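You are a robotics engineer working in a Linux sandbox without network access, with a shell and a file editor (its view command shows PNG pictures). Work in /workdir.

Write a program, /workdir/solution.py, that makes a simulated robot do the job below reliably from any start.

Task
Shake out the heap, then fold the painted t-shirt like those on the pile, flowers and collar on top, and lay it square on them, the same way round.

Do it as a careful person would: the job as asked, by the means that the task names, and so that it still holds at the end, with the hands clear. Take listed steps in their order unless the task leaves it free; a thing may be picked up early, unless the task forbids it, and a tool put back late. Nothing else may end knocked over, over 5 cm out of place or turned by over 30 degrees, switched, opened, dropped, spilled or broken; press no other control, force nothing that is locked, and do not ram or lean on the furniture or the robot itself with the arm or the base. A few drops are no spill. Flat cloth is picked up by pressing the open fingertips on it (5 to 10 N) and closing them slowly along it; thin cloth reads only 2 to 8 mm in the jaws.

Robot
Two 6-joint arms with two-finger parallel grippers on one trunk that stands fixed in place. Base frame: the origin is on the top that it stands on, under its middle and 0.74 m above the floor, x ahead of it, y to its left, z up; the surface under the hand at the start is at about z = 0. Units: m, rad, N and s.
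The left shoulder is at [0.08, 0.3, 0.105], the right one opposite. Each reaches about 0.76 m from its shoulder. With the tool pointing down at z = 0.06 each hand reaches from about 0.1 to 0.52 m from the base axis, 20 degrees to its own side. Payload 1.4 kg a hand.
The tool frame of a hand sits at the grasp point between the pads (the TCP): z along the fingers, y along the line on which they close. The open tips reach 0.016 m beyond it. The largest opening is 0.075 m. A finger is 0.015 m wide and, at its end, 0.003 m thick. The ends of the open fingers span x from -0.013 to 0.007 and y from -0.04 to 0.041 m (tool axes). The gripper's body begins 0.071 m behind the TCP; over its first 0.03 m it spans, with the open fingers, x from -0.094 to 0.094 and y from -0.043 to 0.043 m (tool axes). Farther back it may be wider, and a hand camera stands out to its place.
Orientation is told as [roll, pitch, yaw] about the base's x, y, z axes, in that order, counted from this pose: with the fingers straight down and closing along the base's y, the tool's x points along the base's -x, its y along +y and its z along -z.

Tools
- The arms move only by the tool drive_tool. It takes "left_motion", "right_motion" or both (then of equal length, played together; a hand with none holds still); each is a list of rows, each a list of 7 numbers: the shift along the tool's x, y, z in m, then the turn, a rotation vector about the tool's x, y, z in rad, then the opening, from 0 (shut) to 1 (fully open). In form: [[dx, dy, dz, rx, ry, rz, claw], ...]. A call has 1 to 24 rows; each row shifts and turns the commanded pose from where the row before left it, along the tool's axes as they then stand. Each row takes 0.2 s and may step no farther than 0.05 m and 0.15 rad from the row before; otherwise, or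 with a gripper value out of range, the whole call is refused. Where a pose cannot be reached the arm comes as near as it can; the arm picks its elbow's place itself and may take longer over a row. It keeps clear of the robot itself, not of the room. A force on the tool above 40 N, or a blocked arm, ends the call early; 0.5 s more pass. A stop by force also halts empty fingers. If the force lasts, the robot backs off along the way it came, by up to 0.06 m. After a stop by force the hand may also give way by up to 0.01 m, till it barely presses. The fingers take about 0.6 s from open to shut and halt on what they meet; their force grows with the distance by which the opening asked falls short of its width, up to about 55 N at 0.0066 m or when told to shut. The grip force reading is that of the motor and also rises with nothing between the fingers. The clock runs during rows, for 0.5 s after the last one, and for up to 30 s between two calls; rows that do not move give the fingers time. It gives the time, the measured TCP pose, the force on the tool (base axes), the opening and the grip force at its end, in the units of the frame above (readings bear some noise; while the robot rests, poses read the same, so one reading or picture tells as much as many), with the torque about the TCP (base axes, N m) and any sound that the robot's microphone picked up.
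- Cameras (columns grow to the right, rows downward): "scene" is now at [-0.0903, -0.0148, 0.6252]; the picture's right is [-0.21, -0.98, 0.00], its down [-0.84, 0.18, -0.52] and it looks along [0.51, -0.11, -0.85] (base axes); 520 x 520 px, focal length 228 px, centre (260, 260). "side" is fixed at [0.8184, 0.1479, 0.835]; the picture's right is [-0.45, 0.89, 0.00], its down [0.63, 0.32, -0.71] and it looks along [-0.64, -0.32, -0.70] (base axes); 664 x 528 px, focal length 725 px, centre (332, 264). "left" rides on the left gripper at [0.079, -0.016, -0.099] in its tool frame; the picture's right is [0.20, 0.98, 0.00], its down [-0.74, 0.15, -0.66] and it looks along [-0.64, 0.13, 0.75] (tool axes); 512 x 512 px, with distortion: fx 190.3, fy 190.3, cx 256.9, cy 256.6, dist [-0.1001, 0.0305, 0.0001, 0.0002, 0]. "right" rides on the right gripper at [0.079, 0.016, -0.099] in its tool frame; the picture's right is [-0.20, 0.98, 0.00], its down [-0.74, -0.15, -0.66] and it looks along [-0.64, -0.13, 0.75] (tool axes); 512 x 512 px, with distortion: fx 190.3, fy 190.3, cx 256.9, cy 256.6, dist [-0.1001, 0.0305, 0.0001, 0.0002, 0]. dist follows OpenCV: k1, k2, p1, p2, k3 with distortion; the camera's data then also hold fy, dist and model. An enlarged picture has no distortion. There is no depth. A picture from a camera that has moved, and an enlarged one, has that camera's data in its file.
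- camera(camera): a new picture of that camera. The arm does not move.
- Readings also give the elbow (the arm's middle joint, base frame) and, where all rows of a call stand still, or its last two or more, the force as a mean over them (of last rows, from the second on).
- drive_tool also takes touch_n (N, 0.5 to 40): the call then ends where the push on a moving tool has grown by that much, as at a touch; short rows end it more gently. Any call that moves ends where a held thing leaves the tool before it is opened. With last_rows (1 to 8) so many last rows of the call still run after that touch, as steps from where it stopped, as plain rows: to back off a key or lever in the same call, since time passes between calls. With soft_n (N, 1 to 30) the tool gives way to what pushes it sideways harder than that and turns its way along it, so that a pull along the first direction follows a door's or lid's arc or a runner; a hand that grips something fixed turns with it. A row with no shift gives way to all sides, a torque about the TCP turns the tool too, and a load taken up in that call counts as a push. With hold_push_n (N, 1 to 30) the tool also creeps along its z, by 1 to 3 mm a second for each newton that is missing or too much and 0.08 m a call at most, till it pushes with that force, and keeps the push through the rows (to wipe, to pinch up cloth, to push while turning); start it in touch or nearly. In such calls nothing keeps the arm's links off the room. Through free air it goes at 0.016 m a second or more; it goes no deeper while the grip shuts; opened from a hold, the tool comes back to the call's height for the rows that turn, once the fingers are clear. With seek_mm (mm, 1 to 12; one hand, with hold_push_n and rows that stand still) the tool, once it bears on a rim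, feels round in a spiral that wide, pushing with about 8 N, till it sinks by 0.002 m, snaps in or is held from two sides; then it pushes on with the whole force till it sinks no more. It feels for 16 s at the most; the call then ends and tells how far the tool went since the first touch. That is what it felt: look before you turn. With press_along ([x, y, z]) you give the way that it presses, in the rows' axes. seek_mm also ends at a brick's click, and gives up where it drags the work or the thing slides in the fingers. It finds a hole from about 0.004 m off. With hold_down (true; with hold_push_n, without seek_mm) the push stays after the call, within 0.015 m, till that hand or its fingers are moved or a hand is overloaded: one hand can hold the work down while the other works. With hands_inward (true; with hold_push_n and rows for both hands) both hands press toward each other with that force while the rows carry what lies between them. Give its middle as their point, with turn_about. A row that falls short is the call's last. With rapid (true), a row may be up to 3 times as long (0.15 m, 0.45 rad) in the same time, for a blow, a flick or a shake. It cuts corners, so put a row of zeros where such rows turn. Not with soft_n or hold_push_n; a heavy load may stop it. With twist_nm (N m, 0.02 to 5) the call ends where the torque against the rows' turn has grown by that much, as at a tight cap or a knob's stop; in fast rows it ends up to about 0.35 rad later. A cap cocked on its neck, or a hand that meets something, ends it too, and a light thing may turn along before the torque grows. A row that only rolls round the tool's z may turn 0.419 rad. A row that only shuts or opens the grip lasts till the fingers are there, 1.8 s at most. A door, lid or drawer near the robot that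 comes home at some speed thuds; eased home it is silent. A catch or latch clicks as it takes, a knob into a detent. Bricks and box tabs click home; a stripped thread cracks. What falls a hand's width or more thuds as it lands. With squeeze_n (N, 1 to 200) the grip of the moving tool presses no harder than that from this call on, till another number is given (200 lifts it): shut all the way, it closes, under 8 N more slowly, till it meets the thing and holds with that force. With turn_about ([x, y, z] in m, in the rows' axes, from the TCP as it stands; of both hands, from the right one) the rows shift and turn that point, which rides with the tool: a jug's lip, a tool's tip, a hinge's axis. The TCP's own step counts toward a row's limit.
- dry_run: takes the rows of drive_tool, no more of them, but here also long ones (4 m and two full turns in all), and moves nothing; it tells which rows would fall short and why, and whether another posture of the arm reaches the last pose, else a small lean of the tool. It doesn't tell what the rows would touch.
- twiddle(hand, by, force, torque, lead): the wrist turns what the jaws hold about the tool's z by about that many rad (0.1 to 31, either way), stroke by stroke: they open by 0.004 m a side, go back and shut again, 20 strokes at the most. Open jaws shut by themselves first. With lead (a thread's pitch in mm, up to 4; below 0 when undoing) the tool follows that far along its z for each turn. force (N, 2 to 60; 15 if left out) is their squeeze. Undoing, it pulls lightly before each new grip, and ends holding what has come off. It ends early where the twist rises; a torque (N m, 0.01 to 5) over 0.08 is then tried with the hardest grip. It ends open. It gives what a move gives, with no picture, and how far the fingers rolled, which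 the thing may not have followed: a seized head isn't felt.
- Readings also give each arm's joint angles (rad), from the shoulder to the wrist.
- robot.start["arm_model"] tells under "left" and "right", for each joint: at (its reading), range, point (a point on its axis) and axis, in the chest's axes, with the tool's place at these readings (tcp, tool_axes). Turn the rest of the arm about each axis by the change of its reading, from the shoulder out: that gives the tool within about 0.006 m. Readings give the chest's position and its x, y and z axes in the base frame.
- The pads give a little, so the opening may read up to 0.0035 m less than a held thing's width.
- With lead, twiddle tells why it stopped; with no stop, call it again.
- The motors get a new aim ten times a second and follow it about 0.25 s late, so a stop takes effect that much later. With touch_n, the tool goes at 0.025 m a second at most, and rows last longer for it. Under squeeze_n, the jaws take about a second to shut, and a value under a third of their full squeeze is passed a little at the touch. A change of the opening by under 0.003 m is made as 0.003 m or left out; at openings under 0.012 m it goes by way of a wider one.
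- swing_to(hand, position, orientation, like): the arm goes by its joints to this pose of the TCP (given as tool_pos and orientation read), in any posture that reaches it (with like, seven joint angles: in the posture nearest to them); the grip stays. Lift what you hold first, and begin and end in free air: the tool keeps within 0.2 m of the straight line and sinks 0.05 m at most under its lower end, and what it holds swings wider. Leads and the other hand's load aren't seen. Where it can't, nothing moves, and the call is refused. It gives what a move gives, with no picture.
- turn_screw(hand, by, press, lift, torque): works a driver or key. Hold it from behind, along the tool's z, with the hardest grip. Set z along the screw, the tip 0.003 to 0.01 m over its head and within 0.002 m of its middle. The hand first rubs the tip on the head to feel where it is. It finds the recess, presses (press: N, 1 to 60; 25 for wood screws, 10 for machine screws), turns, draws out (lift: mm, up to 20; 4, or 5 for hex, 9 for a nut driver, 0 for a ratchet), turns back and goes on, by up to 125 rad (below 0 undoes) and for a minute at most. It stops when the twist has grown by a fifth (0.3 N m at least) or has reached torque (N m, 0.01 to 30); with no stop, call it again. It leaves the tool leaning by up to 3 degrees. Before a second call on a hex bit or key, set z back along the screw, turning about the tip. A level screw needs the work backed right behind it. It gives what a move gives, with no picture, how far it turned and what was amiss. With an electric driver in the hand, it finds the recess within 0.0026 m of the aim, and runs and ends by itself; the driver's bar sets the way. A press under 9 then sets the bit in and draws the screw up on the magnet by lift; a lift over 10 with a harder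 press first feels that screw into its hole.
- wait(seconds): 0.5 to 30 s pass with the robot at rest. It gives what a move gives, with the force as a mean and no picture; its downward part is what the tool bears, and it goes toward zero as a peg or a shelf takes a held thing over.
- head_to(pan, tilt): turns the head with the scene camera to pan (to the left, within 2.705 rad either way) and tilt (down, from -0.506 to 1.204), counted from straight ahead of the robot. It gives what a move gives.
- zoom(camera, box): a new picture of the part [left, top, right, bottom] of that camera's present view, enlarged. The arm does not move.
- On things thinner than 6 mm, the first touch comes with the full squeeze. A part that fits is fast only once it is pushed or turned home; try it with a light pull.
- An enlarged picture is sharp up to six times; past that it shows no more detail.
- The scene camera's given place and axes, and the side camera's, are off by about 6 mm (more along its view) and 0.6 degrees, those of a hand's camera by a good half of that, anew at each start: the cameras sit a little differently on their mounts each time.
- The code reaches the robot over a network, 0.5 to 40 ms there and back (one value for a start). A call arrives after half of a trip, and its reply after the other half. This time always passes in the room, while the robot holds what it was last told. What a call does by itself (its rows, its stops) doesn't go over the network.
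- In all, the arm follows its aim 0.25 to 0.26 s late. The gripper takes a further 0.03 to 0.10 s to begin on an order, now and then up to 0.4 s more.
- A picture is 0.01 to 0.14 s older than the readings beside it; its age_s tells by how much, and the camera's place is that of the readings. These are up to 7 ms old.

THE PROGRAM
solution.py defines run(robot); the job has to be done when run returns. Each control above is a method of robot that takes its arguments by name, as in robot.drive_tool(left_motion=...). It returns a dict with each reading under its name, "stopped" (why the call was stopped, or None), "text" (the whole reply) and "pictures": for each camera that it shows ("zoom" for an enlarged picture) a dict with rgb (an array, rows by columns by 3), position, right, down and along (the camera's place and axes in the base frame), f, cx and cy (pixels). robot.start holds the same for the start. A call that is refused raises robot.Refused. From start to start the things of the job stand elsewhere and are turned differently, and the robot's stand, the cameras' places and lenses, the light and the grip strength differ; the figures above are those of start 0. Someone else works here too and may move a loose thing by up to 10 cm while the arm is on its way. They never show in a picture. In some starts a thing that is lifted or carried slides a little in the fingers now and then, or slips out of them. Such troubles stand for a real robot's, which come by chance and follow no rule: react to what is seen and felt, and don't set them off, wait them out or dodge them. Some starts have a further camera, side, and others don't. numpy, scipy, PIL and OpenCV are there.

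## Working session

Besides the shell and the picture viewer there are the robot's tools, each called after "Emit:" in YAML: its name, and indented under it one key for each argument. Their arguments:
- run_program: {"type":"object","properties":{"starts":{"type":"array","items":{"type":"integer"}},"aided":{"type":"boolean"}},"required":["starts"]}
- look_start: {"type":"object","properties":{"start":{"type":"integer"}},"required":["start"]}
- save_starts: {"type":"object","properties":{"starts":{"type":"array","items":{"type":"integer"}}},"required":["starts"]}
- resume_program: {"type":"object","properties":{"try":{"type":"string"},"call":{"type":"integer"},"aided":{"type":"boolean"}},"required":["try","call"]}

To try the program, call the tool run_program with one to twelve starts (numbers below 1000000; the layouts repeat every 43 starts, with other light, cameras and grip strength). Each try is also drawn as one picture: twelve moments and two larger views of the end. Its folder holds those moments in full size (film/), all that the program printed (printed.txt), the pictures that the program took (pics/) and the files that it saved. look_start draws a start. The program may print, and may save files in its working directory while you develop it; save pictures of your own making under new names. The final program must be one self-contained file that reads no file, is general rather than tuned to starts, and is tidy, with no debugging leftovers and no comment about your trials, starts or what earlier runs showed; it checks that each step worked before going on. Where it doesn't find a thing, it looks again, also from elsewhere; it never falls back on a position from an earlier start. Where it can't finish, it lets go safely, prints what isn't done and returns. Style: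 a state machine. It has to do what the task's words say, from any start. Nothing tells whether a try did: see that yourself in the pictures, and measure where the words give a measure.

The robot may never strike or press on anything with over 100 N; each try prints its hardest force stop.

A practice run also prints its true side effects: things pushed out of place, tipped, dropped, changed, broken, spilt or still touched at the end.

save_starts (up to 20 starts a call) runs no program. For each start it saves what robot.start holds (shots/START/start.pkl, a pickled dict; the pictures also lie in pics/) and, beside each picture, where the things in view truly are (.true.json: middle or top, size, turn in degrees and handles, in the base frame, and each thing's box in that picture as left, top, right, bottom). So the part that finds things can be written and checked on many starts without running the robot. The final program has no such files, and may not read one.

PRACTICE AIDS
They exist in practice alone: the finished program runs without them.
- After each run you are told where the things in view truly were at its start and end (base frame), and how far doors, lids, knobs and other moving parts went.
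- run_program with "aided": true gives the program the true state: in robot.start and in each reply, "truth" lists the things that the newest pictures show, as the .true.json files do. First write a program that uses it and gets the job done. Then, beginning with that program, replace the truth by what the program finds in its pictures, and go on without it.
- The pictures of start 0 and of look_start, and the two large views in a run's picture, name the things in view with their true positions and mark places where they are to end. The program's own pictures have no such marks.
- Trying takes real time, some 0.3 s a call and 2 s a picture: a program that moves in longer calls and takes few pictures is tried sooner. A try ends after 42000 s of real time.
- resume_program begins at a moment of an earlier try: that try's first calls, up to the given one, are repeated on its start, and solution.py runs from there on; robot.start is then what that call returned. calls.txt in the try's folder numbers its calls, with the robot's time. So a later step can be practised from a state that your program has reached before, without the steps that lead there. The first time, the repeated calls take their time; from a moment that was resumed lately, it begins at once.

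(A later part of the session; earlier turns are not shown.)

```bash
cd /workdir/dev && cat p4.py
```

```text
# ---------------------------------------------------------- handling cloth

Grip = namedtuple("Grip", "point axes")


class Sight:
    """The shirt in one view: its cells, its outline, the part of that which is clear of hidden places, and its tips."""

    def __init__(self, view, mask, hidden):
        self.view, self.grid, self.mask, self.hidden = view, view.grid, mask, hidden
        self.middle = self.grid.xy[mask].mean(0)
        self.rim = self.grid.outline(mask)
        self.edge = self.rim[self.grid.sample(self.grid.depth(hidden), self.rim) < -0.005]
        disc = np.mgrid[-1:1.01:0.2, -1:1.01:0.2].reshape(2, -1).T
        disc = disc[norm(disc) < 1.01] * 0.04
        covered = self.grid.sample(mask, self.rim[:, None] + disc)
        share = ndimage.uniform_filter1d(covered.mean(1), 5, mode="wrap")
        peaks = np.flatnonzero((share == ndimage.minimum_filter1d(share, 25, mode="wrap")) & (share < 0.43))
        self.corners = []
        for i in peaks[np.argsort(share[peaks])]:
            if all(norm(self.rim[i] - corner[0]) > 0.015 for corner in self.corners):
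                self.corners.append((self.rim[i], unit(covered[i] @ disc), share[i]))


class Box:
    """The rectangle round a folded shirt: its frame, whose y points to the collar, its half sizes, and how well the shirt fills it."""

    def __init__(self, rim, collar):
        angle, low, high = self.bounds(rim, collar)
        self.frame, self.collar = Site(spun((low + high) / 2, angle), angle), across(heading(angle))
        self.width, self.length = (high - low) / 2
        self.fill = cv2.contourArea(rim.astype(np.float32)) / np.prod(high - low)

    @staticmethod
    def bounds(rim, collar):
        angle = bearing(collar) - np.pi / 2
        for _ in range(3):
            x, y = spun(rim, -angle).T
            levels = np.linspace(*np.percentile(y, [25, 80]), 12)
            middles = [(near.min() + near.max()) / 2 for near in (x[np.abs(y - level) < 0.006] for level in levels)]
            angle -= np.arctan(np.polyfit(levels, middles, 1)[0])
        return angle, *np.percentile(spun(rim, -angle), [4, 96], axis=0)

    def fits(self, shortest, longest):
        return 0.165 < 2 * self.width < 0.215 and shortest < 2 * self.length < longest and self.fill > 0.85


class Packet(Box):
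    """The rectangle round the shirt once it is folded in half, set by its fold, since the collar's end may lie loose."""

    @staticmethod
    def bounds(rim, collar):
        angle = bearing(collar) - np.pi / 2
        for reach in (0.05, 0.03, 0.02):
            x, y = spun(rim, -angle).T
            left, right = np.percentile(x[y < y.min() + 0.09], [12, 88])
            central = np.abs(x - (left + right) / 2) < 0.06
            fold = central & (y < np.percentile(y[central], 15) + reach)
            turned, angle = angle, angle + np.arctan(np.polyfit(x[fold], y[fold], 1)[0])
        return turned, np.array([left, np.median(y[fold])]), np.array([right, np.percentile(y, 96)])


class Site:
    """A place and direction on the table at which a move, told in its own frame, is made."""

    def __init__(self, origin, angle):
        self.origin, self.angle = origin, np.asarray(angle)

    def __call__(self, points):
        points = np.asarray(points, float)
        if self.angle.ndim:
            points = points[..., None, :]
        return at(self.origin + spun(points[..., :2], self.angle), points[..., 2])

    def ways(self, ways):
        return {hand: self(way) for hand, way in ways.items()}


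class Haul:
    """Ways for both hands to draw the folded shirt by its fold over the table and up onto the pile.

    A pose is the shirt's middle and its angle; side tells which side of it the left hand holds.
    """
    CORNERS = np.array([(x, y, 0) for x in (-0.09, 0.09) for y in (-0.115, 0.0, 0.105)])
    CLIMB = np.array([(0.28, 0.03), (0.26, 0.08), (0.21, 0.12), (0.13, 0.12), (0.032, 0.12), (0.011, 0.093), (0.0, 0.065)])
    STOPS = np.mgrid[0.15:0.66:0.035, -0.5:0.4:0.035, -np.pi:3.1:np.pi / 12].reshape(3, -1).T
    REGRIP = 4.0

    def __init__(self, bench):
        self.bench, pile = bench, bench.pile
        ahead = self.CLIMB[:, :1]
        slants = np.linspace(-0.8, 0.8, 17)
        middles = Site(pile.middle, pile.angle)(np.stack(np.broadcast_arrays(slants * (ahead - 0.05).clip(0), ahead, 0), -1))
        climbs = at(middles[..., :2], pile.angle)
        costs = np.minimum(*[self.strain(climbs[0], side) for side in (1, -1)]) + self.cramped(climbs[0]) + 3 * slants ** 2
        self.climb = climbs[:, costs.argmin()]

    @staticmethod
    def unwound(poses, side):
        """The poses with the angles that they are reached at without crossing the arms."""
        return at(poses, side * np.pi / 2 + wrap(poses[..., 2] - side * np.pi / 2))

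    @staticmethod
    def tips(hand, points):
        """Where fingertips must be to hold cloth at points: far out they point outward, and there their reach ends."""
        outward = points[..., :2] - BASE[hand]
        short = np.interp(norm(outward), [0.5, 0.72, 0.795, 0.995], [0.0, 0.018, 0.018, 0.218])
        return points - at(outward * (short / norm(outward))[..., None], 0)

    def strain(self, poses, side, z=0.04):
        """How hard it is for the arms to hold the shirt in poses."""
        site = Site(poses[:, :2], poses[:, 2])
        points = {hand: site([0.07 * side * SIDE[hand], -0.1, z]) for hand in HANDS}
        line = self.unwound(poses, side)[:, 2] - side * np.pi / 2
        crossed = sum((SIDE[hand] * (bearing(point[:, :2] - BASE[hand]) - line) - 1.35).clip(0) for hand, point in points.items())
        return 8 * crossed ** 2 + sum(self.bench.reach.cost(hand, self.tips(hand, point)) for hand, point in points.items())

    def cramped(self, poses):
        return self.bench.unfit(Site(poses[:, :2], poses[:, 2])(self.CORNERS)).sum(0)

    def costs(self, starts, ends, side):
        """How bad it is to go straight between poses; the shirt follows best forward, less well sideways and not backward."""
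        poses = np.linspace(*np.broadcast_arrays(self.unwound(starts, side), self.unwound(ends, side)), 6)
        steps = np.diff(poses, axis=0)
        aside, back = np.moveaxis(spun(steps[..., :2], -poses[1:, :, 2] + steps[..., 2] / 2), -1, 0)
        sliding = 2 * np.abs(aside - 0.06 * steps[..., 2]) + 0.5 * np.abs(back) + 30 * back.clip(0) + 0.6 * np.abs(steps[..., 2])
        later = poses[1:].reshape(-1, 3)
        return sliding.sum(0) + 0.5 * (self.strain(later, side) + self.cramped(later)).reshape(5, -1).max(0)

    def onward(self, poses, side):
        """How bad it is to go straight from poses to the pile and up on it."""
        return self.costs(poses, self.climb[0], side) + 0.5 * self.strain(self.climb[3:], side, 0.12).max()

    def trouble(self, poses):
        return np.minimum(self.onward(poses, 1), self.onward(poses, -1)).clip(None, 2 * self.REGRIP)

    def routes(self, pose):
        """Routes from a pose, the best first: the side, the poses, their heights and whether they end on the pile."""
        firsts = {side: self.costs(pose, self.STOPS, side) for side in (1, -1)}
        seconds = {side: self.onward(self.STOPS, side) for side in (1, -1)}
        regrip = {side: self.REGRIP + self.strain(self.STOPS, side, 0.0) for side in (1, -1)}
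        options = [(side, side == then, firsts[side] + seconds[then] + (side != then) * regrip[then]) for side in (1, -1) for then in (1, -1)]
        for _ in range(5):
            side, onto, costs = min(options, key=lambda option: option[2].min())
            stop = self.STOPS[costs.argmin()]
            print('  route', side, onto, stop, round(costs.min(), 1))
            costs += 2 * (norm((self.STOPS - stop) * [1, 1, 0.15]) < 0.08) + 0.7
            marks = self.unwound(np.array([pose, stop, self.climb[0]][:2 + onto]), side)
            poses = np.vstack([np.linspace(here, there, 2 + int(norm((there - here) * [1, 1, 0.2]) / 0.11))[1:] for here, there in zip(marks, marks[1:])])
            climb = self.unwound(self.climb, side)[1:][:99 * onto]
            yield side, np.vstack([marks[0], poses, climb]), np.r_[np.full(1 + len(poses), 0.025), self.CLIMB[1:1 + len(climb), 1]], onto


class Bench:
    """The robot at its table: what it sees, and the moves that it makes with cloth."""
    # The way of a fold: its share and height as parts of the whole shift, then a stroke onward and a rise in metres.
    ARCH = np.array([(0, 0, 0, 0), (0.1, 0.16, 0, 0), (0.3, 0.33, 0, 0), (0.5, 0.32, 0, 0), (0.7, 0.18, 0, 0), (0.87, 0.06, 0, 0),
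                     (1, 0, 0, 0), (1, 0, 0.02, 0.004), (1, 0, 0.04, 0.05)])

    def __init__(self, robot):
        self.eye = Eye(robot)
        self.room, self.grid = self.eye.room, self.eye.GRID
        self.arms = Arms(robot, self.eye)
        self.reach = Reach(self.room)
        self.pile = self.gauge = None
        self.holding = set()

    def look(self):
        view = self.eye.view()
        self.pile.follow(view)
        table = self.room.inside(self.grid.xy) > -0.15
        hidden = self.pile.mask(self.grid)
        parts = blobs(morph(view.cloth & table & ~hidden, cv2.MORPH_OPEN, 2), 1500)
        if not parts:
            raise Setback("the shirt is not to be seen")
        return Sight(view, parts[0], hidden)

    def grips(self, *choices, slack=1.1):
        """Poses to pinch in and their cost, the best first; a choice gives each hand a point and a way of closing."""
        found = []
        for spots in choices:
            options = {hand: (self.arms.aim(hand)[0][None], self.arms.aim(hand)[1][None], np.zeros(1), np.ones(1)) for hand in HANDS}
            for hand, (point, closing) in spots.items():
                axes, costs = self.arms.pinch_options(hand, point, closing, slack)
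                costs += 100 * (self.room.inside(point) < 0.02) + 100 * (self.pile.distance(point) < 0.025 and point[2] < self.pile.HEIGHT)
                options[hand] = np.array([point, point + 0.04 * UP]), axes, costs, axes[:, :2, 1] @ closing > 0
            left, right = options["left"], options["right"]
            gaps = apart((left[0][:, None, None], left[1][:, None]), (right[0][:, None, None], right[1])).min(0)
            costs = left[2][:, None] + right[2] + 1200 * (0.026 - gaps).clip(0) + 12 * (0.05 - gaps).clip(0)
            flips = 2 * left[3][:, None] + right[3]
            for flip in np.unique(flips):
                best = np.unravel_index(np.where(flips == flip, costs, np.inf).argmin(), costs.shape)
                found.append(({hand: Grip(spots[hand][0], options[hand][1][i]) for hand, i in zip(HANDS, best) if hand in spots}, costs[best]))
        return sorted(found, key=lambda each: each[1])

    @staticmethod
    def either_way(*spots):
        return [dict(zip(HANDS, order)) for order in (spots, spots[::-1])]

    def best_course(self, choices, course):
        """Of the ways to pinch, the one that best allows the course to follow; gives it, and the goals of that course."""
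        plans = []
        for grips, cost in choices:
            if cost < min(choices[0][1] + 5, 14):
                goals, more = self.arms.attitudes(*course(grips))
                lifted = leg(**{hand: (grip.point + 0.025 * UP, grip.axes, None) for hand, grip in grips.items()})
                fault = self.arms.plan([lifted, *through(goals)], 1)[2]
                plans += [(cost + 0.25 * more + 300 * fault, grips, goals)] * int(fault < 0.014)
                print('  course', round(cost, 1), round(more, 1), round(fault, 3), [attitude(h, *grips[h][:2]).round(1).tolist() for h in HANDS])
        if not plans:
            raise Setback("the hands have no room for the next move")
        return min(plans, key=lambda plan: plan[0])[1:]

    def rough_costs(self, spots, slack):
        """Roughly what it costs to pinch with both hands, for many pairs of points and ways of closing."""
        (left, costs), (right, more) = (self.arms.pinch_options(hand, *spots[hand], slack, True) for hand in HANDS)
        gaps = apart((spots["left"][0][:, None, None], left[:, :, None]), (spots["right"][0][:, None, None], right[:, None]))
        return (costs[:, :, None] + more[:, None] + 600 * (0.03 - gaps).clip(0)).min((1, 2))

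    def pinch(self, grips, force=7.0):
        """Press the open fingertips on the cloth, close them slowly along it and lift a little."""
        arms = self.arms
        arms.travel(**{hand: (point + 0.055 * UP, axes, 0.04) for hand, (point, axes) in grips.items()})
        aims = {hand: (point + at(point - arms.pose(hand)[0], 0), axes) for hand, (point, axes) in grips.items()}

        def above(height):
            return {hand: (point + height * UP, axes, None) for hand, (point, axes) in aims.items()}

        def pressed(share, jaw=None):
            return {hand: (*arms.pressing(hand, *aim, share * force), jaw) for hand, aim in aims.items()}

        self.holding |= set(grips)
        arms.press(leg(0.02, **above(0.006)), leg(rows=3, **pressed(0.9)))
        try:
            arms.press(leg(rows=7, **pressed(1.15, 0.0)), leg(rows=2, **pressed(1.0)))
        except Setback:
            arms.press(leg(rows=3, **pressed(1.0, 0.0)))
        arms.press(leg(0.02, **above(0.025)))
        self.check_hold()

    def check_hold(self):
        if any(self.arms.width(hand) < 0.001 for hand in self.holding):
            raise Setback("a hand holds no cloth")

    def release(self, *hands, rise=0.06):
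        """Let go, and draw the fingers back and up."""
        def each(back, slant=0, jaw=None):
            aims = {hand: self.arms.aim(hand) for hand in hands}
            return {hand: (point + 0.003 * UP + back * unit(0.6 * UP - slant * axes[:, 2]), None, jaw) for hand, (point, axes) in aims.items()}

        self.arms.move_best([leg(rows=4, **each(0, jaw=0.03)), leg(0.03, **each(share * rise, slant))]
                            for share, slant in ((1, 1), (1, 0), (0.5, 1), (0.5, 0), (0, 0)))
        self.holding -= set(hands)

    def unfit(self, xy):
        """How bad a place on the table is for cloth to lie."""
        xy = xy[..., :2]
        feet = np.minimum(np.minimum(norm(xy - BASE["left"]), norm(xy - BASE["right"])), norm(xy)) - 0.06
        walls = self.room.from_walls(xy)
        room = np.array([self.pile.distance(xy) - 0.01, feet, self.room.inside(xy), walls - 0.03, xy[..., 0] - 0.04])
        return (30 * (-room).clip(0) + 2 * (0.04 - room).clip(0, 0.04)).sum(0)

    def sites(self, ways, cloth, angles, later, trouble):
        """Sites at which the hands can follow their ways, the cloth finds room and later points are in reach."""
        x, y, angle = (a.ravel() for a in np.meshgrid(np.arange(0.12, 0.56, 0.015), np.arange(-0.33, 0.34, 0.015), angles))
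        origin, costs = np.c_[x, y], 0.5 * np.hypot(x - 0.3, y)

        def reaching(site, points):
            return sum(np.min([self.reach.cost(hand, site(each)) for hand in HANDS if key != OTHER[hand]], 0).max(0)
                       for key, each in points.items())

        def cramped(site):
            spots = [site(point) for each in later.values() for point in each]
            return sum(150 * (0.04 - np.minimum(self.pile.distance(spot), self.room.inside(spot) + 0.01)).clip(0) for spot in spots)

        def crowded(site):
            points = {hand: site(ways[hand]) if hand in ways else self.arms.aim(hand)[0] for hand in HANDS}
            return 50 * crowding(*[(point, self.holding_axes(hand, point)) for hand, point in points.items()]).max(0)

        for term, keep in ((lambda site: reaching(site, {hand: way[[0, -1]] for hand, way in ways.items()}), 12000),
                           (lambda site: reaching(site, ways) + 2.5 * reaching(site, later) + cramped(site) + self.unfit(site(cloth)).sum(0), 1200),
                           (trouble, 400), (crowded, 400)):
            costs = costs + term(Site(origin, angle))
            best = np.argsort(costs)[:keep]
            origin, angle, costs = origin[best], angle[best], costs[best]
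        penalties = np.zeros(len(costs))
        for _ in range(10):
            best = (costs + penalties).argmin()
            yield Site(origin[best], angle[best]), costs[best]
            penalties += 0.5 * (norm(origin - origin[best]) + 0.2 * np.abs(angle - angle[best]) < 0.035)

    def site(self, ways, cloth, angles, later, trouble=lambda site: 0):
        """The best of the sites whose ways the arms can really take, and its cost."""
        tried = []
        for site, cost in self.sites(ways, np.array(cloth), np.radians(angles), later, trouble):
            extra = 200 * self.arms.plan(self.along(site.ways(ways)), 1)[2]
            tried.append((site, cost + extra))
            if extra < 0.3:
                break
        return min(tried, key=lambda each: each[1])

    @staticmethod
    def holding_axes(hand, point):
        """Axes for hanging cloth, the fingers pointing the more outward the higher and farther they are."""
        tilt = np.minimum(2.4 * point[..., 2] + 3 * (norm(point[..., :2] - BASE[hand]) - 0.48).clip(0), 1.3)
        return tool_axes(hand, point, tilt[..., None] * [1, 0, 0])

    def along(self, ways, step=0.06):
        """Legs that take held cloth through each hand's points."""
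        return [leg(step, **{hand: (point, self.holding_axes(hand, point), None) for hand, point in zip(ways, points)})
                for points in zip(*ways.values())]

    def hoist(self, ways):
        """Lift held cloth to the first points of the ways, straight or else by going up them backward."""
        heres = {hand: self.arms.aim(hand)[0] for hand in ways}
        last = len(next(iter(ways.values()))) - 1
        routes = []
        for join in dict.fromkeys((last // 2, 1, 0, last)):
            for rise in (0.12, 0.04):
                first = {hand: (at(here + 0.15 * (ways[hand][join] - here), here[2] + rise), None, None) for hand, here in heres.items()}
                routes.append([leg(0.07, **first), *self.along({hand: way[join::-1] for hand, way in ways.items()}, 0.07)])
        self.arms.move_best(routes)
        self.check_hold()

    def shake(self, way, times):
        """Jerk the hanging cloth to and fro along a way."""
        aims = {hand: self.arms.aim(hand) for hand in self.holding}
        back, rest = ({hand: (*each, None) for hand, each in goals.items()} for goals in (aims, dict.fromkeys(aims, (None, None))))
        jerks = [{hand: (point + size * unit(way - drop * UP), axes, None) for hand, (point, axes) in aims.items()}
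                 for size, drop in ((0.1, 0.2), (0.07, 0.5), (0.05, 1.0))]
        self.arms.move_best(through([jerk, back, rest], 0.14) * times for jerk in jerks)
        self.check_hold()

    def onto(self, poses, ways):
        """The ways, with a start put before them on which the hands swing round from their poses and rise where there is room."""
        left, right = (np.array([poses[hand][0], ways[hand][0]]) for hand in HANDS)
        angles = wrap(bearing(left - right) - np.pi / 2) + np.pi / 2
        shares, options = np.array([0.0, 0.25, 0.6]), []
        angle, span = (np.interp(shares, [0, 1], ends) for ends in (angles, norm(left - right)))
        for power, early, out in np.mgrid[0.8:2.1:0.6, 0:0.31:0.3, 0:0.11:0.05].reshape(3, -1).T:
            middle = (left + right)[0] / 2 + np.outer(shares + early * (shares > 0), np.diff(left + right, axis=0) / 2) + np.outer(shares > 0, [out, 0, 0])
            start = {hand: at(middle[:, :2] + SIDE[hand] * span[:, None] / 2 * heading(angle), np.interp(shares ** power, [0, 1], ends[:, 2]))
                     for hand, ends in zip(HANDS, (left, right))}
            options.append((sum(self.reach.cost(hand, start[hand][1:] + nudge).sum() for hand in HANDS for nudge in ([0, 0, 0], [-0.03, 0, 0.02]))
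                            + 0.1 * power + 0.2 * early + out, start))
        start = min(options, key=lambda option: option[0])[1]
        return {hand: np.vstack([start[hand], ways[hand]]) for hand in HANDS}

    def slung(self, poses, holds, ways):
        """The course from poses onto two ways and along them, with the cloth between the hands untwisted.

        A hold is the axes in which a hand has pinched, with the direction in which the cloth runs from there to the other hand.
        """
        ways = self.onto(poses, ways)
        edges = ways["left"] - ways["right"]
        edges /= norm(edges)[:, None]
        wishes = {}
        for hand, (axes, run) in holds.items():
            fingers = Rotation.from_rotvec(-np.minimum(2.4 * ways[hand][:, 2:], 1.2) * edges).apply(-UP)
            held, hung = (np.stack([edge, down, np.cross(edge, down)], -1) for edge, down in ((at(run, 0), -UP), (-SIDE[hand] * edges, fingers)))
            wishes[hand] = np.concatenate([poses[hand][1][None], (hung @ held.T @ axes)[1:]])
        return ways, wishes

    @staticmethod
    def widened(goals, by):
        """The goals with the hands farther apart."""
        return [{hand: (point + by / 2 * unit(point - each[OTHER[hand]][0]), *rest) for hand, (point, *rest) in each.items()} for each in goals]

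    def tauten(self, goal, most, step):
        """Draw the hands apart from a goal till the cloth between them is taut; gives how much farther than the goal's that is."""
        span, extra = norm(goal["left"][0] - goal["right"][0]), 0.0
        while True:
            self.arms.move(*through(self.widened([goal], extra), 0.05))
            self.check_hold()
            held_back = span + extra - norm(self.arms.pose("left")[0] - self.arms.pose("right")[0])
            if held_back > 0.014 or span + extra >= most:
                return extra - 2 * max(held_back - 0.018, 0)
            extra = min(extra + step, most - span + 1e-6)

    @staticmethod
    def anchor(grip, way):
        """The point by which a grip holds the cloth that lies a certain way from it, once the fingers have gathered the rest."""
        return grip.point + at(way * (0.02 * abs(grip.axes[:2, 1] @ way) + 0.007 * abs(across(grip.axes[:2, 1]) @ way)), 0)

    def fold(self, choices, target):
        """Pinch the cloth, carry the held points over and gently down to their targets, and stroke them open in letting go."""
        shares, heights, strokes, rises = self.ARCH.T[..., None]
        onward = unit(sum(target(grip.point) - grip.point for grip in choices[0][0].values())[:2])
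        leaning = Rotation.from_rotvec(0.8 * shares * at(across(onward), 0)).as_matrix()

        def course(grips):
            shifts = {hand: target(self.anchor(grip, onward)) - grip.point for hand, grip in grips.items()}
            return ({hand: grips[hand].point + shares * shift + strokes * at(onward, 0) + (0.02 + heights * norm(shift) + rises) * UP
                     for hand, shift in shifts.items()}, {hand: leaning @ grip.axes for hand, grip in grips.items()})

        grips, goals = self.best_course(choices, course)
        self.pinch(grips)
        self.arms.move(*through(goals[:-3]))
        self.arms.move_true(through(goals[-3:-2]))
        self.check_hold()
        self.arms.move_true([leg(rows=3, **{hand: (point, axes, 0.03) for hand, (point, axes, _) in goals[-3].items()}), *through(goals[-2:], 0.02)])
        self.holding = set()

    def put_down(self):
        """Lower whatever the hands hold toward the middle of the table and let it go."""
        arms = self.arms
        heres = {hand: arms.aim(hand)[0] for hand in self.holding}
        try:
            if any(here[2] > 0.12 and arms.width(hand) > 0.001 for hand, here in heres.items()):
                spots = {hand: np.array([0.28, 0.12 * SIDE[hand] * (len(heres) - 1), 0.1]) for hand in heres}
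                arms.move_best([self.along({hand: [at(here + share * (spots[hand] - here), 0.1), spots[hand]]
                                            for hand, here in heres.items()}) for share in (0.9, 0.5, 0.0)])
        finally:
            if heres:
                self.release(*heres, rise=0.04)
```

```bash
cd /workdir/dev && cat p2.py
```

```text
# ------------------------------------------------------------------ vision

class Grid:
    """A view from straight above: rows run against x, columns against y."""

    def __init__(self, x_range, y_range, step):
        self.step = step
        self.corner = np.array([x_range[1], y_range[1]])
        rows, cols = np.mgrid[:round((x_range[1] - x_range[0]) / step), :round((y_range[1] - y_range[0]) / step)]
        self.xy = self.corner - step * np.stack([rows, cols], -1)
        self.shape = rows.shape

    def cell(self, xy):
        return (self.corner - np.asarray(xy)[..., :2]) / self.step

    def sample(self, image, xy):
        cell = np.moveaxis(self.cell(xy), -1, 0)
        flat = ndimage.map_coordinates(image.astype(np.float32, copy=False), cell.reshape(2, -1), order=1, mode="nearest")
        return flat.reshape(cell.shape[1:])

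    def fill(self, polygon):
        mask = np.zeros(self.shape, np.uint8)
        cv2.fillPoly(mask, [np.round(self.cell(polygon)[:, ::-1] * 16).astype(np.int32)], 1, shift=4)
        return mask > 0

    def depth(self, mask):
        """Signed distance to the mask's rim, positive inside."""
        inner, outer = (cv2.distanceTransform(m.astype(np.uint8), cv2.DIST_L2, 5) for m in (mask, ~mask))
        return np.where(mask, inner - 0.5, 0.5 - outer).clip(-1e3, 1e3) * np.float32(self.step)

    def outline(self, mask):
        """The largest outer contour, counterclockwise from above."""
        contours = cv2.findContours(mask.astype(np.uint8), cv2.RETR_EXTERNAL, cv2.CHAIN_APPROX_NONE)[0]
        return self.corner - self.step * max(contours, key=cv2.contourArea)[:, 0, ::-1]

    def area(self, mask):
        return mask.sum() * self.step ** 2


def camera_axes(picture):
    return np.array([picture["right"], picture["down"], picture["along"]]).T


def project(picture, points, error=np.zeros(6)):
    """Pixels of points; error is the turn and shift of the camera on its mount, in its own axes."""
    rays = ((points - picture["position"]) @ camera_axes(picture) - error[3:]) @ Rotation.from_rotvec(error[:3]).as_matrix()
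    return rays[..., :2] / rays[..., 2:].clip(1e-3) * picture["f"] + [picture["cx"], picture["cy"]]


def top_view(picture, grid, z=0.0, error=np.zeros(6)):
    """The picture laid on a level plane, and where on that plane it shows anything."""
    pixels = project(picture, np.dstack([grid.xy, np.full(grid.shape, z)]), error).astype(np.float32)
    height, width = picture["rgb"].shape[:2]
    seen = ((pixels > 0) & (pixels < [width - 1, height - 1])).all(-1)
    return cv2.remap(picture["rgb"], pixels, None, cv2.INTER_LINEAR, borderMode=cv2.BORDER_REPLICATE), seen


def hues(rgb, blur=1.0):
    """Blueness and greenness, which shade does not change."""
    red, green, blue = np.moveaxis(np.log(cv2.GaussianBlur(rgb.astype(np.float32), (0, 0), blur) + 8), -1, 0)
    return blue - red, green - (blue + red) / 2


def blobs(mask, least):
    """The connected parts of at least so many cells, the largest first."""
    count, labels, stats, _ = cv2.connectedComponentsWithStats(mask.astype(np.uint8))
    order = 1 + np.argsort(-stats[1:, cv2.CC_STAT_AREA])
    return [labels == i for i in order if stats[i, cv2.CC_STAT_AREA] >= least]


def morph(mask, operation, radius):
    kernel = cv2.getStructuringElement(cv2.MORPH_ELLIPSE, (2 * radius + 1, 2 * radius + 1))
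    return cv2.morphologyEx(mask.astype(np.uint8), operation, kernel) > 0


def find_table(picture):
    """The room around the table, and the blueness of the table top in this light."""
    grid = Grid((-0.6, 1.2), (-1.0, 1.0), 0.006)
    rgb, seen = top_view(picture, grid)
    blue, green = hues(rgb, 1.5)
    x, y = np.moveaxis(grid.xy, -1, 0)
    near = seen & (np.abs(x - 0.08) < 0.1) & (np.abs(y) < 0.18) & (blue < np.median(blue[seen]) + 0.15)
    near &= rgb[..., 1] > 0.7 * np.median(rgb[..., 1][near])
    table_blue = np.median(blue[near])
    blue, green = blue - table_blue, green - np.median(green[near])
    lit = seen & (rgb[..., 1] > 0.6 * np.median(rgb[..., 1][near])) & (blue < 0.12)
    votes = np.where((blue > -0.09) & (green > -0.028), 1.0, -1.0)[lit][::3]
    points = grid.xy[lit][::3]

    def rectangle(angle):
        normals = np.array([heading(angle + k * np.pi / 2) for k in range(4)])
        spans, offsets, steps = points @ normals.T, np.full(4, 0.3), np.arange(0, 1.2, 0.005)
        for k in list(range(4)) * 2:
            within = (np.delete(spans - offsets, k, 1) < 0).all(1)
            gain = np.cumsum(np.histogram(spans[within, k], steps, weights=votes[within])[0])
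            offsets[k] = steps[1 + np.argmax(gain)]
        return votes[(spans < offsets).all(1)].sum(), angle, normals, offsets

    rough = max(map(rectangle, np.radians(np.arange(0, 90, 5))), key=lambda r: r[0])[1]
    normals, offsets = max(map(rectangle, rough + np.radians(np.arange(-3, 3.1, 0.5))), key=lambda r: r[0])[2:]
    beyond = grid.xy @ normals.T - offsets
    walled = np.zeros(4, bool)
    for k in range(4):
        strip = (beyond[..., k] > 0.02) & (beyond[..., k] < 0.1) & (np.delete(beyond, k, -1) < 0).all(-1)
        floor = (blue[strip & seen] < -0.1).sum()
        shown = (strip & seen).sum()
        walled[k] = floor <= 0.15 * shown and (shown > 0.1 * strip.sum() or normals[k, 0] > -0.3)
    return Room(normals, offsets, walled), table_blue


def find_fingertip(picture, tip, pointing):
    """The pixel where the shut fingers end, as a sharp dark wedge near the given point; None if unclear."""
    expected = project(picture, tip)
    way = unit(expected - project(picture, tip - 0.05 * pointing))
    millimetre = np.array([way, across(way)]) * 0.001 * picture["f"] / norm(tip - picture["position"])
    pixels = expected + np.moveaxis(np.mgrid[-50:50:0.5, -50:50:0.5], 0, -1) @ millimetre
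    light = np.log(cv2.GaussianBlur(picture["rgb"].max(2).astype(np.float32), (0, 0), 1.5) + 8)
    light = cv2.remap(light, pixels.astype(np.float32), None, cv2.INTER_LINEAR, borderMode=cv2.BORDER_REPLICATE)

    def beside(ahead, aside):
        return light[44 + 2 * ahead:156 + 2 * ahead, 44 + 2 * aside:156 + 2 * aside]

    inside = np.max([beside(-1, 0), beside(-3, -1), beside(-3, 1), beside(-6, 0), beside(-12, 0), beside(-20, 0)], 0)
    ahead = np.min([beside(2, 0), beside(2, -4), beside(2, 4), beside(6, 0)], 0)
    flanks = np.min([beside(-2, -10), beside(-2, 10), beside(-7, -14), beside(-7, 14)], 0)
    contrast = np.minimum(ahead, flanks + 0.1) - inside
    if contrast.max() < 0.22:
        return None
    row, col = 44 + np.array(np.unravel_index(contrast.argmax(), contrast.shape))
    slope = np.gradient(light[row - 8:row - 3].mean(0))
    edges = col - 24 + np.argmin(slope[col - 24:col]), col + np.argmax(slope[col:col + 24])
    return pixels[row, sum(edges) // 2] if 8 < edges[1] - edges[0] < 30 else None


class Eye:
    """The scene camera, which looks at the table through enlarged pictures."""
    GRID = Grid((-0.16, 0.86), (-0.62, 0.62), 0.002)

    def __init__(self, robot):
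        self.robot = robot
        self.error = np.zeros(6)
        self.face()
        self.room, self.table_blue = find_table(self.whole)

    @property
    def place(self):
        return self.whole["position"] + camera_axes(self.whole) @ self.error[3:]

    def face(self, pan=0.0, tilt=0.98):
        self.robot.head_to(pan=float(pan), tilt=tilt)
        self.whole = self.robot.camera(camera="scene")["pictures"]["scene"]

    def close_up(self, points):
        """An enlarged picture that holds all the points."""
        pixels = project(self.whole, np.asarray(points), self.error)
        size = np.array(self.whole["rgb"].shape[1::-1])
        half = np.minimum(np.ptp(pixels, axis=0).max() / 2 + 2, size / 2)
        middle = np.clip((pixels.min(0) + pixels.max(0)) / 2, half, size - half)
        box = [float(v) for v in (*(middle - half), *(middle + half))]
        return self.robot.zoom(camera="scene", box=box)["pictures"]["zoom"]

    def uncovered(self, points, balls, radii):
        """By what angle points stand clear of the balls in the picture."""
        rays, rims = points - self.whole["position"], balls - self.whole["position"]
        cosines = (rays / norm(rays)[..., None]) @ (rims / norm(rims)[:, None]).T
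        return (np.arccos(cosines.clip(-1, 1)) - radii / norm(rims)).min(-1)

    def view(self, middle=(0.33, 0.0), radius=0.5):
        ring = [at(np.asarray(middle) + radius * heading(a), 0) for a in np.arange(12) * np.pi / 6]
        return View(self, self.close_up(ring))

    def sees_flowers(self, points):
        """Whether there is yellow paint about the points."""
        picture = self.close_up(points)
        columns, rows = project(picture, points, self.error).T
        blue, green = (ndimage.map_coordinates(hue, [rows, columns], order=1) for hue in hues(picture["rgb"]))
        blue -= self.table_blue
        return np.mean((blue < -0.25) & (green > 0.08)) > 0.01 and np.mean(blue > 0.47) > 0.3

    def onto_table(self, points):
        """Where raised points seem to lie on the table."""
        return (self.place + (points - self.place) * self.place[2] / (self.place[2] - points[..., 2:]))[..., :2]

    def at_height(self, xy, z):
        """Where things at a height are that seem to lie on the table at xy."""
        return self.place[:2] + (xy - self.place[:2]) * (1 - z / self.place[2])


class View:
    """One picture laid on the table, split into cloth and painted flowers."""

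    def __init__(self, eye, picture):
        self.grid, self.picture = eye.GRID, picture
        self.rgb, self.seen = top_view(picture, self.grid, 0.0, eye.error)
        blue, green = hues(self.rgb, 0.7)
        blue -= eye.table_blue
        cloth = morph(self.seen & (blue > 0.47), cv2.MORPH_OPEN, 1)
        self.yellow = self.seen & (blue < -0.25) & (green > 0.08) & morph(cloth, cv2.MORPH_DILATE, 6)
        self.cloth = ndimage.binary_fill_holes(morph(cloth | self.yellow, cv2.MORPH_CLOSE, 2))


class Pile:
    """The folded shirts: a box whose own y axis points to the collar."""
    HEIGHT = 0.042

    def __init__(self, eye, view):
        self.eye = eye
        fits = []
        for part in blobs(view.cloth, 5000):
            flowers = eye.at_height(view.grid.xy[part & view.yellow], self.HEIGHT)
            if len(flowers) > 100:
                fits.append((*self.fit(view.grid, part), flowers))
        if not fits or min(fit[0] for fit in fits) > 0.007:
            raise Setback("the pile is not to be seen")
        _, (x, y, angle, width, length), flowers = min(fits, key=lambda fit: fit[0])
        if width > length:
            angle, width, length = angle + np.pi / 2, length, width
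        self.middle, self.size = np.array([x, y]), np.array([width + 0.005, length + 0.016])
        self.angle = angle + np.pi * ((flowers.mean(0) - self.middle) @ across(heading(angle)) > 0)
        self.flowers, self.covered = (flowers[::len(flowers) // 80] - self.middle) @ self.axes, False

    @property
    def axes(self):
        return turn(2, self.angle)[:2, :2]

    def shadow(self, x, y, angle, width, length, heights=(0.022, 0.032)):
        """Where the box's eight corners seem to lie on the table."""
        corners = np.array([[1, 1], [-1, 1], [-1, -1], [1, -1]]) * [width / 2, length / 2] @ turn(2, angle)[:2, :2].T + [x, y]
        return np.vstack([self.eye.onto_table(at(corners, z)) for z in heights])

    def fit(self, grid, part):
        rim = grid.outline(part)[::3]
        (x, y), (width, length), degrees = cv2.minAreaRect(self.eye.at_height(rim, self.HEIGHT / 2).astype(np.float32))

        def misfit(box):
            ways = np.array([heading(box[2] + k * np.pi / 2) for k in range(4)])
            return (rim @ ways.T - (self.shadow(*box) @ ways.T).max(0)).max(1)

        box = least_squares(misfit, [x, y, np.radians(degrees), width, length], loss="cauchy", f_scale=0.002, max_nfev=25).x
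        return np.abs(misfit(box)).mean(), box

    def follow(self, view):
        """Find the pile again by its flowers, in case it has been moved, and note whether they are covered."""
        yellow = cv2.GaussianBlur(view.yellow.astype(np.float32), (0, 0), 1.0)

        def shown(poses):
            flowers = poses[:, None, :2] + spun(self.flowers, poses[:, 2:])
            return view.grid.sample(yellow, self.eye.onto_table(at(flowers, self.HEIGHT))).mean(1)

        pose = np.r_[self.middle, self.angle]
        searches = [np.mgrid[-0.009:0.01:0.0015, -0.009:0.01:0.0015, -0.1:0.11:0.025]]
        if shown(pose[None])[0] < 0.55 and view.cloth[self.mask(view.grid, -0.015)].mean() < 0.98:
            searches.insert(0, np.mgrid[-0.128:0.13:0.008, -0.128:0.13:0.008, -0.6:0.61:0.15])
        for steps in searches:
            poses = pose + steps.reshape(3, -1).T
            shares = shown(poses)
            pose = poses[shares.argmax()]
        if shares.max() > 0.6:
            self.middle, self.angle = pose[:2], pose[2]
        self.covered = shares.max() < 0.3

    def mask(self, grid, margin=0.007):
        points = self.shadow(*self.middle, self.angle, *(self.size + 2 * margin), (0.0, 0.036))
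        return grid.fill(cv2.convexHull(points.astype(np.float32))[:, 0])

    def points(self):
        """Points all over the top of the pile with one more shirt on it."""
        return at(self.middle + np.mgrid[-0.6:0.61:0.1, -0.6:0.61:0.1].reshape(2, -1).T * self.size @ self.axes.T, 0.05)

    def distance(self, xy):
        """How far points lie from the pile; below zero on it."""
        return (np.abs((np.asarray(xy)[..., :2] - self.middle) @ self.axes) - self.size / 2).max(-1)

    def clearance(self, points):
        """How far points are from the pile with one more shirt on it."""
        return np.hypot(self.distance(points).clip(0), (points[..., 2] - self.HEIGHT - 0.025).clip(0))


class Gauge:
    """Measures cloth on the pile by matching pictures from three places of the head; the bare pile sets their errors."""
    GRID = Grid((-0.18, 0.18), (-0.18, 0.18), 0.00125)

    def __init__(self, eye, pile):
        self.eye, self.pile = eye, pile
        self.pan = bearing(pile.middle - [-0.16, 0.0])
        pictures, cells, _ = self.pictures()
        top = (np.abs(self.GRID.xy) < [0.075, 0.095]).all(-1)
        self.errors = [eye.error]
        for picture in pictures[1:]:
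            def misfit(turns, blur):
                error = eye.error + np.r_[0.01 * (turns - 1), 0, 0, 0]
                return self.texture(self.light(picture, cells, error) - self.light(pictures[0], cells, eye.error), blur)[top]

            turns = np.ones(3)
            for blur in (8, 4, 2):
                turns = least_squares(misfit, turns, diff_step=0.03, max_nfev=8, args=(blur,)).x
            self.errors.append(eye.error + np.r_[0.01 * (turns - 1), 0, 0, 0])

    def pictures(self):
        """The three pictures, the grid's cells on top of the pile, and where the first picture is taken from."""
        pile, pictures, places = self.pile, [], []
        for pan, tilt in ((0.0, 0.25), (-0.8, 0.9), (0.8, 0.9)):
            self.eye.face(self.pan + pan, tilt)
            pictures.append(self.eye.close_up(at(pile.middle + 0.19 * heading(np.arange(8) * np.pi / 4), pile.HEIGHT)))
            places.append(self.eye.place)
        self.eye.face()
        return pictures, at(pile.middle + self.GRID.xy @ pile.axes.T, pile.HEIGHT), places[0]

    @staticmethod
    def colours(picture, points, error):
        return cv2.remap(picture["rgb"], project(picture, points, error).astype(np.float32), None, cv2.INTER_LINEAR, borderMode=cv2.BORDER_REPLICATE)

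    def light(self, *view):
        return np.log(self.colours(*view).sum(2, dtype=np.float32) + 24)

    @staticmethod
    def texture(light, blur):
        return cv2.GaussianBlur(light, (0, 0), blur) - cv2.GaussianBlur(light, (0, 0), 4 * blur)

    def measure(self):
        """Points of the cloth on the pile or sticking out from it, in the pile's frame, and which of them are yellow.

        The far flank cannot be seen, and is taken to fill half of the space hidden behind the top.
        """
        pictures, cells, place = self.pictures()

        def raised(z):
            return place + (cells - place) * (place[2] - z) / (place[2] - self.pile.HEIGHT)

        heights, matches = np.arange(0, 0.125, 0.0025), []
        for z in heights:
            textures = [self.texture(self.light(picture, raised(z), error), 0.8) for picture, error in zip(pictures, self.errors)]
            a, b, c = (each / np.sqrt(cv2.GaussianBlur(each ** 2, (0, 0), 2) + 1e-5) for each in textures)
            matches.append(cv2.GaussianBlur(a * b + b * c + c * a, (0, 0), 3))
        points = raised(ndimage.median_filter(heights[np.argmax(matches, 0)], 5)[..., None])
        blue, green = hues(self.colours(pictures[0], cells, self.errors[0]), 0.7)
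        blue -= self.eye.table_blue
        cloth = ndimage.binary_fill_holes(morph(blue > 0.47, cv2.MORPH_OPEN, 1))
        cloth &= (points[..., 2] > self.pile.HEIGHT + 0.005) | (self.pile.distance(points) > 0.012)
        sunk = [raised(points[..., 2:] - share * (points[..., 2:] - self.pile.HEIGHT).clip(0))[cloth] for share in (0, 0.15, 0.3, 0.45)]
        points, yellow = np.vstack(sunk), ((blue < -0.25) & (green > 0.08))[cloth]
        return at((points[:, :2] - self.pile.middle) @ self.pile.axes, points[:, 2]), np.pad(yellow, (0, 3 * len(yellow)))


class Verdict:
    """The cloth on the pile as the gauge has measured it: what keeps it from being neat, and where it can be taken."""
    GRID = Grid((-0.25, 0.25), (-0.25, 0.25), 0.0025)
    SIDES = heading(np.arange(4) * np.pi / 2)

    def __init__(self, pile, points, yellow):
        grid = self.GRID
        cells = tuple(np.round(grid.cell(points)).astype(int).clip(0, grid.shape[0] - 1).T)
        mask = np.zeros(grid.shape, bool)
        mask[cells] = True
        parts = blobs(morph(morph(mask, cv2.MORPH_CLOSE, 2), cv2.MORPH_OPEN, 3), 1200)
        if not parts:
            raise Setback("the shirt is not on the pile")
        self.pile, self.rim, own = pile, grid.outline(parts[0]), parts[0][cells]
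        self.points, flowers = points[own], points[own & yellow, :2]
        reaches = self.rim @ self.SIDES.T
        outer = (reaches - np.percentile(reaches, 90, axis=0)).argmax(1)
        edges = np.array([np.median(reaches[outer == k, k]) for k in range(4)])
        self.offsets = edges - np.tile(pile.size, 2) / 2
        self.bulges = reaches.max(0) - edges
        self.fill = grid.area(parts[0]) / np.prod(edges[:2] + edges[2:])
        self.top = np.percentile(self.points[:, 2], 98)
        self.flowers = np.abs(flowers.mean(0) - pile.flowers.mean(0)).max() if len(flowers) > 300 else np.inf
        self.measures = {"its edges are not on those of the pile": np.abs(self.offsets).max() / 0.02,
                         "it is not of the pile's size": np.abs(self.offsets[:2] + self.offsets[2:]).max() / 0.022,
                         "a part of it sticks out": self.bulges.max() / 0.016,
                         "it is not square": (1 - self.fill) / 0.1,
                         "it is not smooth": (self.top - pile.HEIGHT) / 0.055,
                         "its flowers do not show as on the pile": self.flowers / 0.04}

    def flaws(self):
        return [flaw for flaw, measure in self.measures.items() if not measure <= 1]

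    def holds(self):
        """Points on the cloth near its corners, with the way inward at each."""
        middle, pile = self.points[:, :2].mean(0), self.pile
        for way in heading(np.pi / 4 + np.arange(8) * np.pi / 4):
            tip = self.rim[(self.rim @ way).argmax()]
            inward = unit(middle - tip)
            point = tip + 0.035 * inward
            xy = pile.middle + pile.axes @ point
            if not -0.015 < pile.distance(xy) < 0.025:
                yield at(xy, (pile.HEIGHT + 0.004) * (pile.distance(xy) < 0)), pile.axes @ inward


class Lie:
    """How the shirt lies: its flat pattern, placed on the table and folded over along one line at most.

    The pattern's x runs across the shirt and its y from the hem up to the collar.
    """
    SPOTS = {"nape": (0.0, -0.015), "neck": (0.054, 0.0), "shoulder": (0.145, -0.032), "cuff": (0.25, -0.1),
             "undercuff": (0.2, -0.185), "armpit": (0.16, -0.165), "hem": (0.16, -0.43)}
    INWARD = {"shoulder": (-0.44, -0.9), "cuff": (-0.96, -0.27), "hem": (-0.71, 0.71)}
    OUTLINE = np.array([*SPOTS.values(), *[(-x, y) for x, y in SPOTS.values()][:0:-1]])
    GRID = Grid((-0.5, 0.5), (-0.7, 0.3), 0.004)
    DEPTH = GRID.depth(GRID.fill(OUTLINE)) - 0.002
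    RIM = GRID.outline(DEPTH > 0)[::6]

    def __init__(self, sight):
        grid, rim, corners = sight.grid, sight.rim, sight.corners
        self.rim = sight.edge[np.linspace(0, len(sight.edge) - 1, 90).astype(int)]
        self.grid, self.depth = grid, grid.depth(sight.mask | sight.hidden)
        hull = cv2.approxPolyDP(cv2.convexHull(rim.astype(np.float32)), 0.008, True)[:, 0]
        edges = np.roll(hull, -1, 0) - hull
        lines = [(bearing(-across(e)), (rim @ unit(-across(e))).max() - 0.004) for e in edges[np.argsort(-norm(edges))[:4]]]
        guesses = []
        for point, inward, _ in corners[:6]:
            for i in (3, 4, 6, -3, -4, -6):
                before, tip, after = self.OUTLINE[[i - 1, i, i + 1]]
                angle = bearing(inward) - bearing(unit(before - tip) + unit(after - tip))
                guesses += [(*(point - spun(tip, angle)), angle, *line) for line in [(0.0, 2.0), *lines]]
        fits = np.array(guesses or [(*rim[0], 0.0, 0.0, 2.0)])
        for count in (len(fits), len(fits), 60, 60, 20, 20, 20, 8, 8, 8, 8, 8):
            gaps = self.gaps(fits[:count, None] + 0.003 * np.eye(6, 5, -1))
            slopes = (gaps[:, 1:] - gaps[:, :1]) / 0.003
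            weighted = slopes / (1 + (gaps[:, :1] / (0.03 if count > 20 else 0.008)) ** 2)
            fits = fits[:count] - np.linalg.solve(weighted @ slopes.swapaxes(1, 2) + np.diag([0.3, 0.3, 0.02, 0.02, 0.3]),
                                                  weighted @ gaps[:, 0, :, None])[..., 0]
            misfits = np.abs(self.gaps(fits)).clip(0, 0.04).mean(-1)
            fits = fits[np.argsort(misfits)]
        self.fit, self.misfit = fits[0], misfits.min()

    @staticmethod
    def beyond(fit, xy):
        """How far points of the table lie beyond the fold, and their mirror images."""
        normal = heading(fit[..., 3:4])
        over = (xy * normal).sum(-1) - fit[..., 4:5]
        return over, xy - 2 * over[..., None] * normal

    @classmethod
    def placed(cls, fit, points):
        """Where points of the pattern lie on the table."""
        xy = spun(points, fit[..., 2:3]) + fit[..., None, :2]
        over, mirrored = cls.beyond(fit, xy)
        return np.where(over[..., None] > 0, mirrored, xy)

    @classmethod
    def within(cls, fit, xy):
        """How deep points of the table lie in the unfolded pattern."""
        return cls.GRID.sample(cls.DEPTH, spun(xy - fit[..., None, :2], -fit[..., 2:3]))

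    def gaps(self, fit):
        """How far the seen outline is from the model's, and the model's rim outside the seen cloth."""
        over, mirrored = self.beyond(fit, self.rim)
        inside = np.minimum(np.maximum(self.within(fit, self.rim), self.within(fit, mirrored)), -over)
        return np.concatenate([inside, self.grid.sample(self.depth, self.placed(fit, self.RIM)).clip(None, 0)], -1)

    def unfolded(self, point):
        return spun(point, self.fit[2]) + self.fit[:2]

    def turned_over(self, point):
        return self.beyond(self.fit, self.unfolded(point)[None])[0][0] > 0

    def lies_free(self, point):
        """Whether a point of the pattern has no other layer over or under it."""
        over, mirrored = self.beyond(self.fit, self.unfolded(point)[None])
        return abs(over[0]) < 0.05 or self.within(self.fit, mirrored)[0] < -0.012

    def side_fold(self):
        """The side (1 or -1) that is folded over about as far as on the pile, or None."""
        normal = heading(self.fit[3] - self.fit[2])
        offset = self.fit[4] - heading(self.fit[3]) @ self.fit[:2]
        if abs(normal[0]) < 0.9:
            return None
        places = (offset - normal[1] * np.array([0.0, -0.43])) / normal[0]
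        return np.sign(places[0]) if np.abs(np.abs(places) - 0.092).max() < 0.03 else None
```

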